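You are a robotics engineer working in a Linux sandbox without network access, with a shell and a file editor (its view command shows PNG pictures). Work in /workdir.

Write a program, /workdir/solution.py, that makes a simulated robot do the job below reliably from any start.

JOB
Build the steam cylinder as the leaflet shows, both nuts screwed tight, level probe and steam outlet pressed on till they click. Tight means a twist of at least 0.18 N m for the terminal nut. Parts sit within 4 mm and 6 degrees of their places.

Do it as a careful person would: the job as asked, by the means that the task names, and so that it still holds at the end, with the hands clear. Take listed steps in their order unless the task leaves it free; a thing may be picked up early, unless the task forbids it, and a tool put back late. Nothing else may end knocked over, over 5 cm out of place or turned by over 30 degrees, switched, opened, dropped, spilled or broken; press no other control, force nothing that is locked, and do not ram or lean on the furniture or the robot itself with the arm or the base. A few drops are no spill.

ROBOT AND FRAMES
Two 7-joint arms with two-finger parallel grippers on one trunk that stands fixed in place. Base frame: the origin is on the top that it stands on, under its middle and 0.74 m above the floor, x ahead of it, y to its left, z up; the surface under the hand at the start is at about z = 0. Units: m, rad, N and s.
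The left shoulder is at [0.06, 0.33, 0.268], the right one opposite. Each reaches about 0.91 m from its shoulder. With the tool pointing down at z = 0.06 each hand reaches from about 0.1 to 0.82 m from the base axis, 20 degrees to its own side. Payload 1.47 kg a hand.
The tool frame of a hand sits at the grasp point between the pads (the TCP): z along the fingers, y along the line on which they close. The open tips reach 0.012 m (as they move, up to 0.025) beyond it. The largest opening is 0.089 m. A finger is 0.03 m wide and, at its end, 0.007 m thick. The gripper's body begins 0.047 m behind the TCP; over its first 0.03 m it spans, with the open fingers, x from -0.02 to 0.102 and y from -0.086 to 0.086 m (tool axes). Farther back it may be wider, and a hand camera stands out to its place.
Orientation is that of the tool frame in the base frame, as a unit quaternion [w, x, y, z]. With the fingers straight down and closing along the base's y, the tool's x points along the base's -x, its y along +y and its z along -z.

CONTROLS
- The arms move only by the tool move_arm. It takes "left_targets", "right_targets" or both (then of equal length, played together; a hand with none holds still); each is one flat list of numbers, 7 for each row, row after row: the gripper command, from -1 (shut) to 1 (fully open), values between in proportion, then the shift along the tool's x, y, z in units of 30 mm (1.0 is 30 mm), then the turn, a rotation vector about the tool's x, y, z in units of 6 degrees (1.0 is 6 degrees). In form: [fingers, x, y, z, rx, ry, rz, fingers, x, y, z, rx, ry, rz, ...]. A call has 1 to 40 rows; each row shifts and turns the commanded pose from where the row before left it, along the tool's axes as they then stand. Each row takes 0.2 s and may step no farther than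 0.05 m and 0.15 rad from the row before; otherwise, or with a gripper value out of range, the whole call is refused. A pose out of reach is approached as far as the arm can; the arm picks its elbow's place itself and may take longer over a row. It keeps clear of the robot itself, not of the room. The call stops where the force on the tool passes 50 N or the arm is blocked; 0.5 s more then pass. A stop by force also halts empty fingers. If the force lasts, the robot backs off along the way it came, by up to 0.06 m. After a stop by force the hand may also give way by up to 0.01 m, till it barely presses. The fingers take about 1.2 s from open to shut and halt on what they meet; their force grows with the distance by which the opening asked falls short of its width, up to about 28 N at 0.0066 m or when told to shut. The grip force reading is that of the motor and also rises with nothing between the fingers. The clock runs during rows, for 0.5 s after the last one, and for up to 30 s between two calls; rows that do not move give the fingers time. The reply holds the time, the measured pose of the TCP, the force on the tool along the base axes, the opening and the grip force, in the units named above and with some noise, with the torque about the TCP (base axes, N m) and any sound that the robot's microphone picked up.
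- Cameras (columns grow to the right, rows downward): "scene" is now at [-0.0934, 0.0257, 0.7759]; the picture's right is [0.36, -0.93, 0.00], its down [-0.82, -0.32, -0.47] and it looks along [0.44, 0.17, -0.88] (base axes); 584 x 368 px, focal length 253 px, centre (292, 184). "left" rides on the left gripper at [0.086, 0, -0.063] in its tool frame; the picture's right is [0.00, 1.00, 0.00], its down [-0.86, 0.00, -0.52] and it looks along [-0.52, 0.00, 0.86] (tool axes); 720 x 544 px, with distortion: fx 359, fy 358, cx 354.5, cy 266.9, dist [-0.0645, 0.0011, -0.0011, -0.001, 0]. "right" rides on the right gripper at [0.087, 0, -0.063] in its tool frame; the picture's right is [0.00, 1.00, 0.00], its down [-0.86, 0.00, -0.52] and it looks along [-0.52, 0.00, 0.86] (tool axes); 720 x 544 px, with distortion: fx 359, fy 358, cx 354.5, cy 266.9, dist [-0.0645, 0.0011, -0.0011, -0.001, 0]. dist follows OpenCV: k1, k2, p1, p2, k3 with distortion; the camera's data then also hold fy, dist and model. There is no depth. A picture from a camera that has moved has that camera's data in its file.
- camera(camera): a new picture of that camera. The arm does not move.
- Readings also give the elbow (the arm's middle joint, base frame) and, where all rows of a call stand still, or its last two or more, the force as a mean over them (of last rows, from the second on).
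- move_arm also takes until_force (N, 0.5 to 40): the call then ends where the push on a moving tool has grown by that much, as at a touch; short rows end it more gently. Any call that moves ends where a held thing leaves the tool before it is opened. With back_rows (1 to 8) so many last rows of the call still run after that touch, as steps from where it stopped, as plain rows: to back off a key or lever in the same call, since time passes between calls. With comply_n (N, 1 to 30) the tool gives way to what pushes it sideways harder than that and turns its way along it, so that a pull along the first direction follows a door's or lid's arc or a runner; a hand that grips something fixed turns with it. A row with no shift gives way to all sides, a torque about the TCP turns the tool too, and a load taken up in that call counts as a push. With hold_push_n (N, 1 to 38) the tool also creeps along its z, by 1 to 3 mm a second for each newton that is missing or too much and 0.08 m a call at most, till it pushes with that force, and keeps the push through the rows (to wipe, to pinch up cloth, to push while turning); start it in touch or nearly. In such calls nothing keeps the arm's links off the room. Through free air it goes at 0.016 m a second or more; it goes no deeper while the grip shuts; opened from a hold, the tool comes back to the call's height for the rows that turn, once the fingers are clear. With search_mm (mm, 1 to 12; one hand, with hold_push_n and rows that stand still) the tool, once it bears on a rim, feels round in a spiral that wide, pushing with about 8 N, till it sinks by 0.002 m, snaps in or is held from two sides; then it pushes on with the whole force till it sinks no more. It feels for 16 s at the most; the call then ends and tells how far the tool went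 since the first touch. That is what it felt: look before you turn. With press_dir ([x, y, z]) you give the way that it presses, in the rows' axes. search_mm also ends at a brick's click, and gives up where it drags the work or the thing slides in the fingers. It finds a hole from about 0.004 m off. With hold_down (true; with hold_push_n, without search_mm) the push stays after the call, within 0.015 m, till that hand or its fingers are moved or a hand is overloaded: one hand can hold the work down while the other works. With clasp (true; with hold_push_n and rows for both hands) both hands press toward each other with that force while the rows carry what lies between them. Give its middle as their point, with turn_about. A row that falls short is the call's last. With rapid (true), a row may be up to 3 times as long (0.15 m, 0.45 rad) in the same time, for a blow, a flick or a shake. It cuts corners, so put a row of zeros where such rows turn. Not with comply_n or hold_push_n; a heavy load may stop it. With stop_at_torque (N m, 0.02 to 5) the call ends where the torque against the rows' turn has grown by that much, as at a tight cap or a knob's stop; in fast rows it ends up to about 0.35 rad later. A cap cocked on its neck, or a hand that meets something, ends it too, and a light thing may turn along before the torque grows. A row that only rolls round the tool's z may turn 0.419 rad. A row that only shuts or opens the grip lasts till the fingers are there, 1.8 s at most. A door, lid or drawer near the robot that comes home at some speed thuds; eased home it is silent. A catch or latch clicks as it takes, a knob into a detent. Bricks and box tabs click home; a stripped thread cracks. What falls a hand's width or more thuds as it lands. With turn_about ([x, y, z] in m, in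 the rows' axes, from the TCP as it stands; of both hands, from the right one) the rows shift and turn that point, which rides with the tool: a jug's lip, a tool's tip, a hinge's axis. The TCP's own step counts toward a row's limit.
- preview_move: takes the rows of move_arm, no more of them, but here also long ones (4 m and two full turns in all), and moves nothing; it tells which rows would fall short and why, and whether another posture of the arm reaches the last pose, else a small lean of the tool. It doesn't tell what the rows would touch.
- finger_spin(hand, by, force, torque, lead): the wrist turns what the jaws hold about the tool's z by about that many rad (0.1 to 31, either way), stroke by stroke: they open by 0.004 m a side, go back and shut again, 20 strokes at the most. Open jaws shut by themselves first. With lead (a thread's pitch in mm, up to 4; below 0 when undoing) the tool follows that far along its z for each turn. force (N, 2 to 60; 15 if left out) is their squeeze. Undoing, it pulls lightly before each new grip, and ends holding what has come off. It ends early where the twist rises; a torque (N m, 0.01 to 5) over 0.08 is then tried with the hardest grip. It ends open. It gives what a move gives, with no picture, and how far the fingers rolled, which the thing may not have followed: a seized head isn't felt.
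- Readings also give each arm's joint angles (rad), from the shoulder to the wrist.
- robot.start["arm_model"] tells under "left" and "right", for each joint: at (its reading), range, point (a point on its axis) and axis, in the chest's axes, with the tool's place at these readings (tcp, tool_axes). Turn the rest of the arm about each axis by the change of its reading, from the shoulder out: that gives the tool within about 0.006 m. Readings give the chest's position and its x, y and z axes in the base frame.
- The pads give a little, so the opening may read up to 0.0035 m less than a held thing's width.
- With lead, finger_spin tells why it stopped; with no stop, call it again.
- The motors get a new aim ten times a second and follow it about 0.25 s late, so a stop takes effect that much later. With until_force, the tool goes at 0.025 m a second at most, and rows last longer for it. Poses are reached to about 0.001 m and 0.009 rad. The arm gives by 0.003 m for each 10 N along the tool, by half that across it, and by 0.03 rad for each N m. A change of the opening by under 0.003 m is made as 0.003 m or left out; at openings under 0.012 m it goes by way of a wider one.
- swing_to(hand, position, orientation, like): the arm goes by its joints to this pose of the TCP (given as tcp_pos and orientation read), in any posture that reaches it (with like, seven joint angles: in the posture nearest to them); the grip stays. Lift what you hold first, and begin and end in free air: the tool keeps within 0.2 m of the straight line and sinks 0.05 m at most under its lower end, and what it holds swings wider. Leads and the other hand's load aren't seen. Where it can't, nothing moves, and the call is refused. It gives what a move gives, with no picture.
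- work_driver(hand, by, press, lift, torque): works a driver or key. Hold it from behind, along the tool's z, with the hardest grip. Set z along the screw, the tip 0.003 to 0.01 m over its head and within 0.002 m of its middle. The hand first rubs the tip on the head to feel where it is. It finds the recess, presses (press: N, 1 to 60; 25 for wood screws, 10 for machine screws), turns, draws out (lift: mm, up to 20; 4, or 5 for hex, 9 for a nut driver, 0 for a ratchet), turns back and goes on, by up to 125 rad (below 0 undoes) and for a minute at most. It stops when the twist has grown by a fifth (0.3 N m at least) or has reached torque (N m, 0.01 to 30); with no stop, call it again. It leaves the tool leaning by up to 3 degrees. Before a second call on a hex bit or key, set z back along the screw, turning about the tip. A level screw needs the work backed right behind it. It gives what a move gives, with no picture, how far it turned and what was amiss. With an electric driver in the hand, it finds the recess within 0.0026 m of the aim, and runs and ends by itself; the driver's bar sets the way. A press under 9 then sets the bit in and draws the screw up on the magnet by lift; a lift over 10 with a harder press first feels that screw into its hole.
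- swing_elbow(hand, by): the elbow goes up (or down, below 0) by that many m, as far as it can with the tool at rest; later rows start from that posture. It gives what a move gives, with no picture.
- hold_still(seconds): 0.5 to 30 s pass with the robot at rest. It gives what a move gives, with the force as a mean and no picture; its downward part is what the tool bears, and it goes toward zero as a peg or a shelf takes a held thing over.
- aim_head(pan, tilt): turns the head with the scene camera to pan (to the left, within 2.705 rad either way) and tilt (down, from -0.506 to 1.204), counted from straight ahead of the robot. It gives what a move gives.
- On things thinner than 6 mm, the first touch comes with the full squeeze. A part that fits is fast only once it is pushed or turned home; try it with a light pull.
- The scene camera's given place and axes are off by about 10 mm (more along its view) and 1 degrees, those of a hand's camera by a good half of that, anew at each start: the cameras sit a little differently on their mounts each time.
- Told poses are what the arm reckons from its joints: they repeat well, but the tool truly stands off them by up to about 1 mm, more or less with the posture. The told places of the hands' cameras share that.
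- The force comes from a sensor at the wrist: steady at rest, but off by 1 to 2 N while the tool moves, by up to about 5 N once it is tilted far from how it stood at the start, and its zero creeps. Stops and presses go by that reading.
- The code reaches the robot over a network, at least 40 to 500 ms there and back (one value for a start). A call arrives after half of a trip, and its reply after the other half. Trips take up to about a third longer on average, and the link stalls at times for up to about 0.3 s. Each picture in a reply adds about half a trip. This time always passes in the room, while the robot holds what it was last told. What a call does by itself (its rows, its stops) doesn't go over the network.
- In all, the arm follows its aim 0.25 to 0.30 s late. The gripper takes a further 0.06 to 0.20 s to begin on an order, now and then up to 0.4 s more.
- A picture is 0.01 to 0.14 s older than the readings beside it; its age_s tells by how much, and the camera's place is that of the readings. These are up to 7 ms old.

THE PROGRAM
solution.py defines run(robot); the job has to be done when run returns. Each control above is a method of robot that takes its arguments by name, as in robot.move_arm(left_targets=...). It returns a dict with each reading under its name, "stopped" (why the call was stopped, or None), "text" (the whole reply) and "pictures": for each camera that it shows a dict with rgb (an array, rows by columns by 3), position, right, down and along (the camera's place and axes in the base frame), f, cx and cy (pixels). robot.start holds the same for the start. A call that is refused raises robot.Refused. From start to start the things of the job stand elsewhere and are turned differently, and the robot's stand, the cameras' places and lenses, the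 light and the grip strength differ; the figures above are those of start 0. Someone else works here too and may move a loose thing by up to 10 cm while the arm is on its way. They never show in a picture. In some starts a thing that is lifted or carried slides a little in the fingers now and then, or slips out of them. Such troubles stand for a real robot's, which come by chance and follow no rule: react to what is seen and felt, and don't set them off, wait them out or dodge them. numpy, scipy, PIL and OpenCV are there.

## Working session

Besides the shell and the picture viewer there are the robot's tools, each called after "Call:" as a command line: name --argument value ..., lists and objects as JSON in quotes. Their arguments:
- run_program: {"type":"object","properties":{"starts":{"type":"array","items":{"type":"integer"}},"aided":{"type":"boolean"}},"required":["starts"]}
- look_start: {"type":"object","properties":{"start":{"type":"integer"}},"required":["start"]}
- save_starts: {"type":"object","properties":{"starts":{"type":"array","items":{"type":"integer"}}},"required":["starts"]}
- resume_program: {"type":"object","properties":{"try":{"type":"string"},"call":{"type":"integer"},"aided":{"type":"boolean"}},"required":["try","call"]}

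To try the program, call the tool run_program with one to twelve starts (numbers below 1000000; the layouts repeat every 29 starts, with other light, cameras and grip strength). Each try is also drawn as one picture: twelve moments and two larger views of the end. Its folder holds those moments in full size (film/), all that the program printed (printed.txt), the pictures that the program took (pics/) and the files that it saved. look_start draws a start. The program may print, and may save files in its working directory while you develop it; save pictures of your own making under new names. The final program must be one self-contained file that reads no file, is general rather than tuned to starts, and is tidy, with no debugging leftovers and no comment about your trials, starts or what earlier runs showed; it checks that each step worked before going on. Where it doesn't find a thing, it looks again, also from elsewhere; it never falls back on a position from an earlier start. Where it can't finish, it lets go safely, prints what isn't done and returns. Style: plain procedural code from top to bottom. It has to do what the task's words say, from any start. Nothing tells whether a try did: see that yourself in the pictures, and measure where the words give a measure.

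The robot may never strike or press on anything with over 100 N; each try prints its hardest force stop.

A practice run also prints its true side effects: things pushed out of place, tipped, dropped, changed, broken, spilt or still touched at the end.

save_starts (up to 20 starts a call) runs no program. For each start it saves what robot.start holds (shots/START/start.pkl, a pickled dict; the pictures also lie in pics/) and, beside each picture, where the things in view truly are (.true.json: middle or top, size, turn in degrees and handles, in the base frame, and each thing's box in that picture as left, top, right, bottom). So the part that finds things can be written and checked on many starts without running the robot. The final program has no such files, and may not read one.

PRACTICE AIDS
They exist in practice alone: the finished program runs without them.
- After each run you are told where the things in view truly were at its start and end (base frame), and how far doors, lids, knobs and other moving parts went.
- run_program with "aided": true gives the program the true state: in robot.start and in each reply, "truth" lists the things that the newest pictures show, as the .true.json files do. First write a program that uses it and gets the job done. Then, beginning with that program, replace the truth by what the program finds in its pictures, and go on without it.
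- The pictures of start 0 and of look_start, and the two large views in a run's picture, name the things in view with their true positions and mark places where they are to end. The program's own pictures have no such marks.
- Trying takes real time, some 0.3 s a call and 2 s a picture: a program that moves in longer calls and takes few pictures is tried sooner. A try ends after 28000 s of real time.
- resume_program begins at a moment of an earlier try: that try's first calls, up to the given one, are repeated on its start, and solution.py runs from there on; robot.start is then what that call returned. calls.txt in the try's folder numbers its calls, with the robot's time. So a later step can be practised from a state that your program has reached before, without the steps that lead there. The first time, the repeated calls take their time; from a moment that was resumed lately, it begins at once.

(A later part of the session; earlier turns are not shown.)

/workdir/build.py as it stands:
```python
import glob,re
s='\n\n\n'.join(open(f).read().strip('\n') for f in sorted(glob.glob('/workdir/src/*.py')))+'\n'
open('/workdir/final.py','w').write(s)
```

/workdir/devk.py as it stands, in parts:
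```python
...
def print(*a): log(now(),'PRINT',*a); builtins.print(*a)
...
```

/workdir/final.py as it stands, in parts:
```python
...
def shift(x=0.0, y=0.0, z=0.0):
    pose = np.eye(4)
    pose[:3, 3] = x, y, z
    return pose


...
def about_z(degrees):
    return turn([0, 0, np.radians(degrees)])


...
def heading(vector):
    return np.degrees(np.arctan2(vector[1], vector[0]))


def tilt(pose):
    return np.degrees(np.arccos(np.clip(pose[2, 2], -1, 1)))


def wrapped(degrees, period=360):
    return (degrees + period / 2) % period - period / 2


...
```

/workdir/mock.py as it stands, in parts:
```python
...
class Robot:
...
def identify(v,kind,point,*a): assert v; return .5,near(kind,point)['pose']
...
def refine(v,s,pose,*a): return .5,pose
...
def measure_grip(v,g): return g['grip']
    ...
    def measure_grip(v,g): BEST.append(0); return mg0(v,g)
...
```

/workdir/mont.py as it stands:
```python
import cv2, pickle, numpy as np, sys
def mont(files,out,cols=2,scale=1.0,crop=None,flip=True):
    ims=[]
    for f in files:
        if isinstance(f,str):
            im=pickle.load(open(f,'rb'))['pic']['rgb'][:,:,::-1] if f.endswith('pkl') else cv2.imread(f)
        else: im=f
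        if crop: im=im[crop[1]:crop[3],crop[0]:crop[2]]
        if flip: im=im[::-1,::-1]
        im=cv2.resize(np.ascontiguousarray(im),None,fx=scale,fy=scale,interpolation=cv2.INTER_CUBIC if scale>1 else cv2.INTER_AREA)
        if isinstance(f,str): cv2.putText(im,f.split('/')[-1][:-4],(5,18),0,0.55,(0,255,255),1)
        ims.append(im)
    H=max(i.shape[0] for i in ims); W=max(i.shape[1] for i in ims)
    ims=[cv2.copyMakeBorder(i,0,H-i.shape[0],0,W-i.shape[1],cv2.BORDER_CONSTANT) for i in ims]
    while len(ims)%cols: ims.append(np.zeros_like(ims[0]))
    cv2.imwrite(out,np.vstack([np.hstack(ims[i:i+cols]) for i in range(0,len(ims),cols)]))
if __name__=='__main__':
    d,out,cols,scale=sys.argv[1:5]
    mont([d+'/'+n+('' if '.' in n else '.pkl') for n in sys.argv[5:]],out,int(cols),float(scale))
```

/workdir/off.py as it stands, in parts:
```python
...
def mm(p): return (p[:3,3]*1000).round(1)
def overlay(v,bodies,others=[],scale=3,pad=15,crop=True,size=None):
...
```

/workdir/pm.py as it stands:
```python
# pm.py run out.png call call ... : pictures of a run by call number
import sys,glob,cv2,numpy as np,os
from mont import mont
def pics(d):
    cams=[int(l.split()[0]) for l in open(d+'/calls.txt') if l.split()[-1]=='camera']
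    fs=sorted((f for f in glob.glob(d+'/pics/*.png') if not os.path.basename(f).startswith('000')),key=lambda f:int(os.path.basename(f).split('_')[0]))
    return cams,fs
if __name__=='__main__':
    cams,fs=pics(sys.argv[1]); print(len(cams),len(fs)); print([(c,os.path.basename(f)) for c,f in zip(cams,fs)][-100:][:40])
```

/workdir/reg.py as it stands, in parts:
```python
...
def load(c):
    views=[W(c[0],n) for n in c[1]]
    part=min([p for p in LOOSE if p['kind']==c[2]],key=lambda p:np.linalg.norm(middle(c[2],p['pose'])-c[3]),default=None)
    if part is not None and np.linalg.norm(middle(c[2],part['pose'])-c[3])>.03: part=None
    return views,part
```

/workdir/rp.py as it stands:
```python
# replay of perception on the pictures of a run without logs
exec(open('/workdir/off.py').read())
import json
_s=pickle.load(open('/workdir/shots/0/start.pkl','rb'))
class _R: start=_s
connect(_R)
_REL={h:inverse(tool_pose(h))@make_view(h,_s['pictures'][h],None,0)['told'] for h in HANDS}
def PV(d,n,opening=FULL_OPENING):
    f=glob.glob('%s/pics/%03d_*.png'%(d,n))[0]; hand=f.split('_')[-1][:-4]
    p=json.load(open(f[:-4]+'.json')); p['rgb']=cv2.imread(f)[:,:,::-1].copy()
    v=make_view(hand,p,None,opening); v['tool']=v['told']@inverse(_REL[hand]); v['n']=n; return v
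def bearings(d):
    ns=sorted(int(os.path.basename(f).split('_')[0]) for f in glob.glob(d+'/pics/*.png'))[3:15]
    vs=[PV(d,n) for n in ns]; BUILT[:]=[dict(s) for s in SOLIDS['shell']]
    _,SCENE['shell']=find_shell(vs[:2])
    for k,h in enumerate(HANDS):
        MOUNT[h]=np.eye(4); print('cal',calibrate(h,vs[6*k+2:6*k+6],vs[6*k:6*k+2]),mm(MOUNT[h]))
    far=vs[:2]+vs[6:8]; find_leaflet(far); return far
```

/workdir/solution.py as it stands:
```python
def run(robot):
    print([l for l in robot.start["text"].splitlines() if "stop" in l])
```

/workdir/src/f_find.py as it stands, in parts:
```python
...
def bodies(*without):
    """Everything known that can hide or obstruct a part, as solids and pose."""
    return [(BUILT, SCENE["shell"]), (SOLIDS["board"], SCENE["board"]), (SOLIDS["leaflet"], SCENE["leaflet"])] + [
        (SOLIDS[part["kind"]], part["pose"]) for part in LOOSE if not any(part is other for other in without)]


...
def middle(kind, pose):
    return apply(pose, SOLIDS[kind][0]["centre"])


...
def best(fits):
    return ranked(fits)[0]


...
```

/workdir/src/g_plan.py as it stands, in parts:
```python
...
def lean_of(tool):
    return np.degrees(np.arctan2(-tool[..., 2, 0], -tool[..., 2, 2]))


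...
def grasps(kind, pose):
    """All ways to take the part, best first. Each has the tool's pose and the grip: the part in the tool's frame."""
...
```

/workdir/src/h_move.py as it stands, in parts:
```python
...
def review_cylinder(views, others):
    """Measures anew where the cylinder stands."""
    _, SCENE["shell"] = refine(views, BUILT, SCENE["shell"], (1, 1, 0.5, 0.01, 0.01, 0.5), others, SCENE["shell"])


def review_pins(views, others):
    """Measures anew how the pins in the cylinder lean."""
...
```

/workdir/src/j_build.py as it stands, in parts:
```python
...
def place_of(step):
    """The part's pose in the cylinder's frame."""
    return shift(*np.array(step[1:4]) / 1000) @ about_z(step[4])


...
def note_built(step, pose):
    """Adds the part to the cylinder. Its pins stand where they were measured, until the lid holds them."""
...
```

```bash
cd /workdir; python3 - <<'E'
L=[l.split() for l in open('runs/043_start265/calls.txt')]
s='';t0=0
for l in L[:425]:
    t=float(l[1]); k=l[3]
    if k=='preview_move': s+='.'
    elif k=='camera': s+=' C%s '%l[0]
    else: s+=('S' if k=='swing_to' else 'm')+'%.0f'%(t-t0)
    t0=t
print(s)
E
cat allmock.out
```

```text
S3S7m1 C4 S2 C6 S3.m1 C10 .m3 C13 .m3 C16 .m1S3.m1 C22 .m1S4S3m1 C28 S2 C30 S6.m2 C34 .m3 C37 .m3 C40 .m3 C43 .m1S3.m1 C49 .m3 C52 .m3 C55 .m3 C58 .m3m2. C63 m3m1m2.m2S1.m1.m7. C75 m2m1m1m1m2m2m5.m1S3S2 C87 .m3 C90 S2.m1 C94 .m3 C97 .m2m2.m2. C104 m3m1m4.m2S2.m2.m7. C116 m2m1m1m1m3m1m4.m1m2 C127 .m3 C130 S3.m2 C134 .m3 C137 .m2m2.m2. C144 m3m1m4.m2S1.m1.m7. C156 m2m1m1m1m3m1m4.m2m2 C167 .m3 C170 S6.m2 C174 .m2S3.m1 C180 .m2m2.m5. C187 m3m1m4.m2S4.m2. C197 m2m2m1m2.m2S4S3.m2m2 C209 .m3 C212 .m4m2. C217 m3m1m2.m2S3.m2.m2. C229 m2m1m1m1m4m1m1m1m2m1m5.m1S3S2m2 C246 .m3 C249 S3.m2 C253 .m3 C256 .m4m2.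 C261 m3m1m2.m2S2.m1.m3. C273 m2m1m1m1m1m2m4.m2m2 C284 .m3 C287 S3.m2 C291 .m3 C294 .m3m2. C299 m3m1m2.m2S2.m1.m2. C311 m2m3m1m2m3m1m3m2.m1.m2. C325 m2m1m1m1m2m12m1m1m1m1m4.m1m2 C340 .m3 C343 S2.m2 C347 .m3 C350 .m2S3.m2m2. C358 m3m1m2.m2S2.m1.m2. C370 m2m1m1m1m3m1m4.m1m2 C381 .m3 C384 S3.m2 C388 .m3 C391 .m3m2. C396 m3m1m2.m2S2.m1.m2. C408 m2m1m1m1m3m1m4.m1m2 C419 .m3 C422 S3S3.
layout 0 robot time 1151 calls 491 cpu 23 picks 15 
layout 1 robot time 1269 calls 559 cpu 28 picks 17 
layout 2 robot time 1168 calls 495 cpu 23 picks 15 
layout 3 robot time 1168 calls 497 cpu 25 picks 15 
layout 4 robot time 1257 calls 548 cpu 37 picks 18 
layout 5 robot time 1175 calls 502 cpu 22 picks 15 
layout 6 robot time 1157 calls 492 cpu 22 picks 15 
layout 7 robot time 1238 calls 533 cpu 31 picks 17 
layout 8 robot time 1152 calls 489 cpu 22 picks 15 
layout 9 robot time 1147 calls 484 cpu 22 picks 15 
layout 10 robot time 1186 calls 507 cpu 26 picks 15 
layout 11 robot time 1256 calls 546 cpu 34 picks 17 
layout 12 robot time 1273 calls 553 cpu 39 picks 18 
layout 13 robot time 1168 calls 496 cpu 21 picks 15 
layout 14 robot time 1163 calls 498 cpu 20 picks 15 
layout 15 robot time 1172 calls 503 cpu 21 picks 15 
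layout 16 robot time 1240 calls 530 cpu 23 picks 16 
layout 17 robot time 1182 calls 507 cpu 22 picks 15 
layout 18 robot time 1229 calls 535 cpu 23 picks 16 
layout 19 robot time 1211 calls 521 cpu 36 picks 16 
layout 20 robot time 1215 calls 523 cpu 27 picks 16 
layout 21 robot time 1172 calls 503 cpu 22 picks 15 
layout 22 robot time 1132 calls 469 cpu 20 picks 14 
layout 23 robot time 1167 calls 502 cpu 22 picks 15 
layout 24 robot time 1143 calls 485 cpu 22 picks 15 
layout 25 robot time 1210 calls 520 cpu 22 picks 16 
layout 26 robot time 1164 calls 500 cpu 21 picks 15 
layout 27 robot time 1156 calls 490 cpu 23 picks 15 
layout 28 robot time 1153 calls 489 cpu 22 picks 15 
```

```bash
cd /workdir; cat > t100.py <<'E'
exec(open('/workdir/rp.py').read())
from pm import pics
d='runs/043_start265'
c,f=pics(d); M=dict(zip(c,f))
for k in (284,287,299,311,325,340,343):
    v=PV(d,int(os.path.basename(M[k]).split('_')[0])); print(k,v['hand'],mm(v['tool']),round(heading(v['tool'][:3,1])-90),round(lean_of(v['tool']),1))
mont([M[k] for k in (284,287,311,325)],'o.png',2,1)
E
python3 t100.py
```

```text
284 left [355.3 231.7 310.2] -180 -0.1
287 left [355.5 231.  310.3] 90 -0.0
299 left [440.4 422.7  90.6] -165 0.2
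311 left [355.6 231.7 238.8] -165 0.1
325 left [356.2 232.  237.8] -165 -0.0
340 left [355.7 232.8 310.8] -180 -0.0
343 left [356.1 231.4 309.8] -270 -0.1
```

View /workdir/o.png

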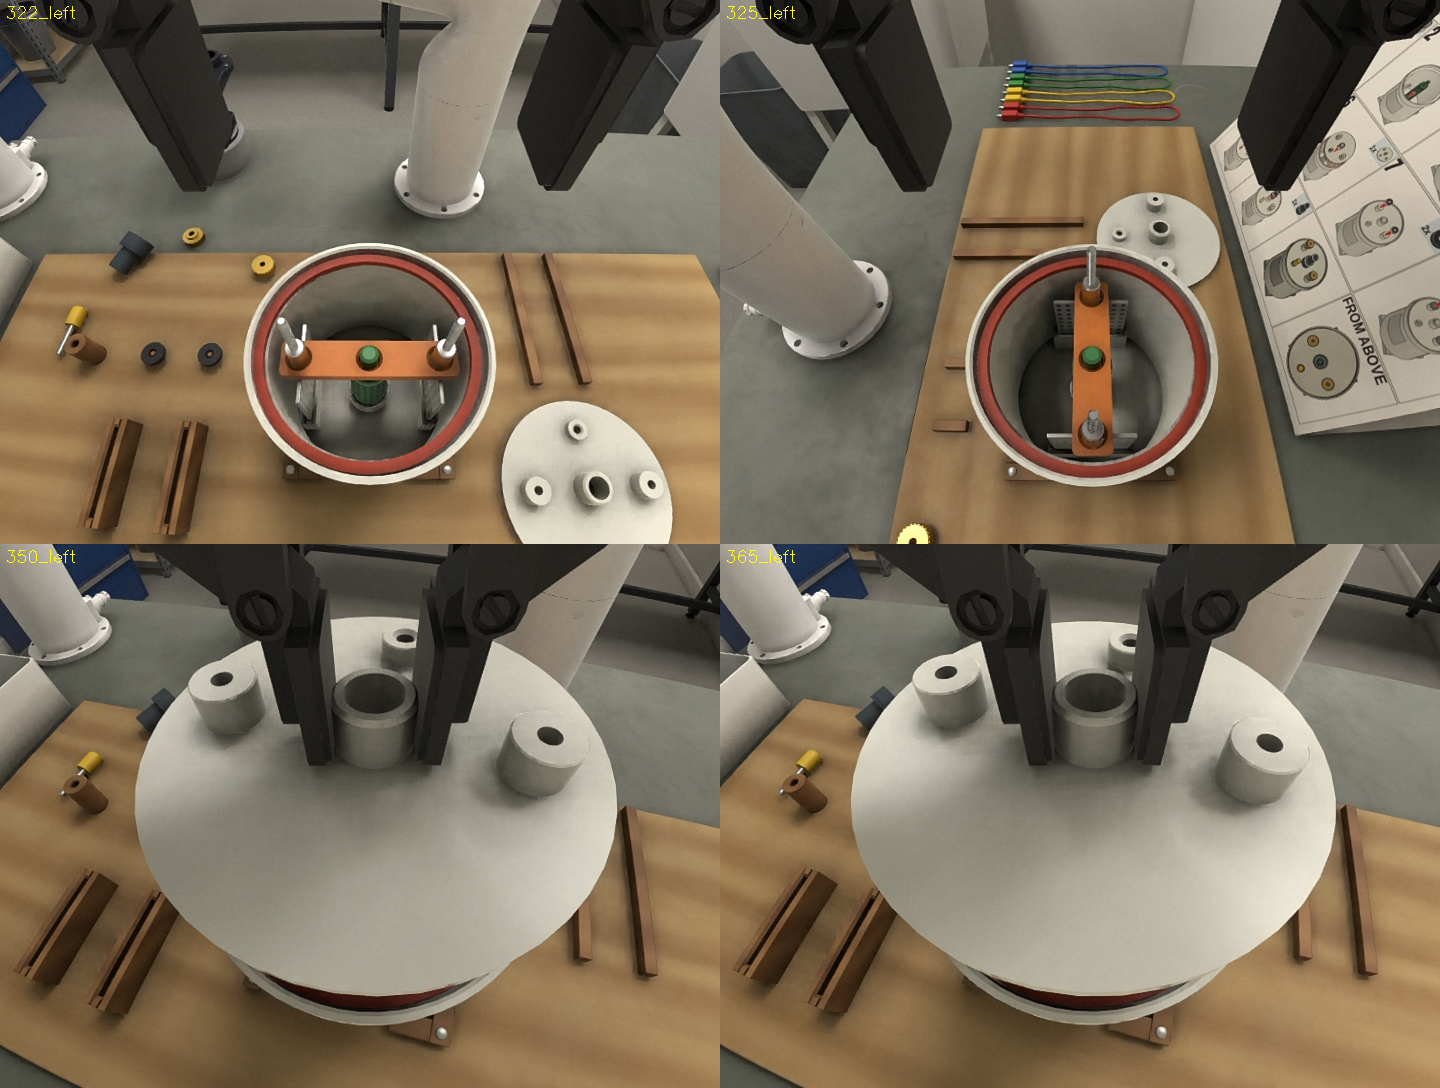

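```bash
cd /workdir; cat > t100.py <<'E'
exec(open('/workdir/rp.py').read())
from pm import pics
d='runs/043_start265'
m,w,sc=pickle.load(open('st265.pkl','rb'))[:3]; MOUNT.update(m); WHITE.update(w); SCENE.update(sc)
BUILT[:]=[dict(s) for s in SOLIDS['shell']]
for s in STEPS[:5]: note_built(s,SCENE['shell']@place_of(s))
c,f=pics(d); M=dict(zip(c,f)); G=lambda k,o=FULL_OPENING:PV(d,int(os.path.basename(M[k]).split('_')[0]),o)
print('shell',mm(SCENE['shell']),heading(SCENE['shell'][:3,0]))
vs=[G(284),G(287)]; review_cylinder(vs,[]); review_pins(vs,[]); print('shell',mm(SCENE['shell']),heading(SCENE['shell'][:3,0]),[(s['name'],(s['centre']*1000).round(1)) for s in BUILT if s['name']=='stud'])
part=dict(kind='lid',pose=shift(.44,.42,.012)); sc,p=identify([G(291),G(294)],'lid',middle(**part),.014,part); print('loose',sc,mm(p),heading(p[:3,0]),tilt(p))
gs=[g for g in grasps('lid',p) if g['hand']=='left' and abs(lean_of(g['tool']))<1 and abs(wrapped(heading(g['tool'][:3,1])-90+165))<3]; g=gs[0]; g['planned']=g['grip']
ims=[]
for k in (311,325):
    v=G(k,.0245); p0=v['tool']@g['grip']; p1=v['tool']@measure_grip(v,g)
    s,p2=best(refine([v],SOLIDS['lid'],p0@about_z(a),(2,2,2,3,3,3),bodies()) for a in range(-8,9,2))
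    for n,q in (('planned',p0),('measured',p1),('free %.2f'%s,p2)): print(k,n,mm(q),'h %.1f'%heading(q[:3,0]),'tilt',(np.degrees(q[:2,2])).round(1))
    ims.append(overlay(v,[(SOLIDS['lid'],p1)],size=700))
mont(ims,'o.png',2,1,flip=False)
E
python3 t100.py
```

```text
shell [354.7 231.8   0. ] -0.11372208498286306
shell [355.1 230.5   0. ] -0.160422978056922 [('stud', array([  0.6,  50.8, 162.3])), ('stud', array([ -0. , -49.9, 162.3]))]
loose 0.6028996139772781 [440.1 421.   13.1] -0.11526228530005644 0.003808308718477265
311 planned [355.5 231.9 205.9] h 0.0 tilt [ 0.2 -0.3]
311 measured [355.7 231.2 206.7] h 0.1 tilt [ 0.1 -0.2]
311 free 0.44 [355.6 231.2 206.8] h 0.2 tilt [-0.1 -0.2]
325 planned [356.1 232.2 204.9] h 0.0 tilt [ 0.1 -0.4]
325 measured [356.1 232.1 203.6] h -0.1 tilt [ 0.  -0.3]
325 free 0.45 [356.4 231.4 205.8] h -2.9 tilt [-2.   0.3]
```

```bash
cd /workdir; cp -r src src_048; python3 build.py; cp final.py final_048.py; cp final.py solution.py; awk 'length>120' final.py | wc -l; python3 -m pyflakes final.py 2>&1 | head; python3 - <<'E'
import re,ast
s=open('/workdir/final.py').read(); t=ast.parse(s)
names=[n.name for n in t.body if isinstance(n,(ast.FunctionDef,ast.ClassDef))]+[x.id for n in t.body if isinstance(n,ast.Assign) for tg in n.targets for x in ast.walk(tg) if isinstance(x,ast.Name)]
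print([n for n in names if len(re.findall(r'\b%s\b'%n,s))<2], len(s.split('\n')))
E
diff final_042.py final.py
```

```text
0
python3.13: No module named pyflakes
['run'] 1866
399a400
> NUT_COLLAR = tube(7.4, 0, 4)                     # it belongs under the nut
646a648,651
> def rolls(pose):
>     return 45 < tilt(pose) < 135
> 
> 
776a782,801
> def turned_over(kind, pose):
>     """The pose of the part when it lies the other way up, with its main solid in the same place."""
>     return pose @ shift(z=2 * SOLIDS[kind][0]["centre"][2]) @ about_y(180)
> 
> 
> def which_way_up(views, kind, fit, others):
>     """The fit, turned over if need be. A nut looks much the same either way up, but for the edge of its collar."""
>     score, pose = fit
>     if kind != "nut" or rolls(pose):
>         return fit
>     collar_down, collar_up = sorted((pose, turned_over(kind, pose)), key=tilt)
>     _, collar_up = refine(views, SOLIDS[kind], collar_up, TIPPED, others)
>     matches = []
>     for view in views:
>         points, normals = outline(view, [NUT_COLLAR], collar_up, others + [(SOLIDS[kind][:1], collar_up)])
>         matches += list(agreement(view, "sharp", project(view, points, collar_up), normals))
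>     shows = sum(matches) / (len(matches) + 5) > 0.18
>     return fit if shows == (tilt(pose) > 90) else (score, collar_up if shows else collar_down)
> 
> 
802,803c827,828
<             return other
<     return fit
---
>             fit = other
>     return fit if part is None else which_way_up(views, kind, fit, others)
927c952
< ENDWAYS = (90, 0, 0)
---
> ENDWAYS = ((90, 0, 0), (-90, 0, 0))
937,940c962,967
<     "nut": [site(9, 25.6, 5), site(6, 25.6, 5, 1), site(12.5, 25.6, 5, 1), site(7, 14, 7, 3, turned=ENDWAYS)],
<     "probe": [site(46, 16, 8), site(52, 16, 8, 2), site(18, 4.8, 6, 3, least=2), site(9, 4.8, 6, 4, least=2),
<               site(28, 55.8, 6, 4, turned=ENDWAYS)],
<     "outlet": [site(36, 22.8, 9), site(10, 33.6, 9, 1), site(23, 45.8, 9, 3, turned=ENDWAYS)],
---
>     "nut": [site(9, 25.6, 5), site(6, 25.6, 5, 1), site(12.5, 25.6, 5, 1)]
>     + [site(7, 14, 7, 3, turned=way) for way in ENDWAYS],
>     "probe": [site(46, 16, 8), site(52, 16, 8, 2), site(18, 4.8, 6, 3, least=2), site(9, 4.8, 6, 4, least=2)]
>     + [site(28, 55.8, 6, 4, turned=way) for way in ENDWAYS],
>     "outlet": [site(36, 22.8, 9), site(10, 33.6, 9, 1)]
>     + [site(23, 45.8, 9, 3, turned=way, least=-7) for way in ENDWAYS],
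943c970
< MOST_SLOPE = 0.28  # of the line on which the fingers close
---
> MOST_SLOPE = 0.35  # of the line on which the fingers close
955c982
< SURROUNDINGS = [box(-600, 600, -900, 900, -50, 0), box(385, 500, -900, 900, 0, 900), box(-170, 170, -900, -440, 0, 78),
---
> SURROUNDINGS = [box(-600, 600, -900, 900, -50, 0), box(385, 500, -900, 900, 0, 900), box(-170, 170, -900, -443, 0, 78),
1181,1184d1207
< def rolls(pose):
<     return 45 < tilt(pose) < 135
< 
< 
1392c1415
<                      for solids, pose in bodies(without) for solid in solids)
---
>                      for solids, pose in bodies(without) + [(SURROUNDINGS, SCENE["board"])] for solid in solids)
1408c1431
<             pose = pose @ shift(z=top_of(SOLIDS[part["kind"]][0])) @ about_y(180)
---
>             pose = turned_over(part["kind"], pose)
1690c1713
<     score, pose = best(by_colour(views, kind, fit, others) for fit in fits)
---
>     score, pose = which_way_up(views, kind, best(by_colour(views, kind, fit, others) for fit in fits), others)
1702a1726,1730
> def is_started(step, pose):
>     """Whether a nut stands the right way up on its stud, or a push fit on its boss."""
>     return pose is not None and step[0] in ("nut", "probe", "outlet") and tilt(pose) < 90
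> 
> 
1798c1826
<         if pose is not None and kind not in ("nut", "probe", "outlet") and not is_home(step, pose):
---
>         if pose is not None and not (is_home(step, pose) or is_started(step, pose)):
1805c1833
<     if pose is not None and kind == "nut":
---
>     if is_started(step, pose) and kind == "nut":
1808c1836
<     if pose is not None and kind in ("probe", "outlet") and not (CLICKS and is_home(step, pose)):
---
>     elif is_started(step, pose) and not (CLICKS and is_home(step, pose)):
```

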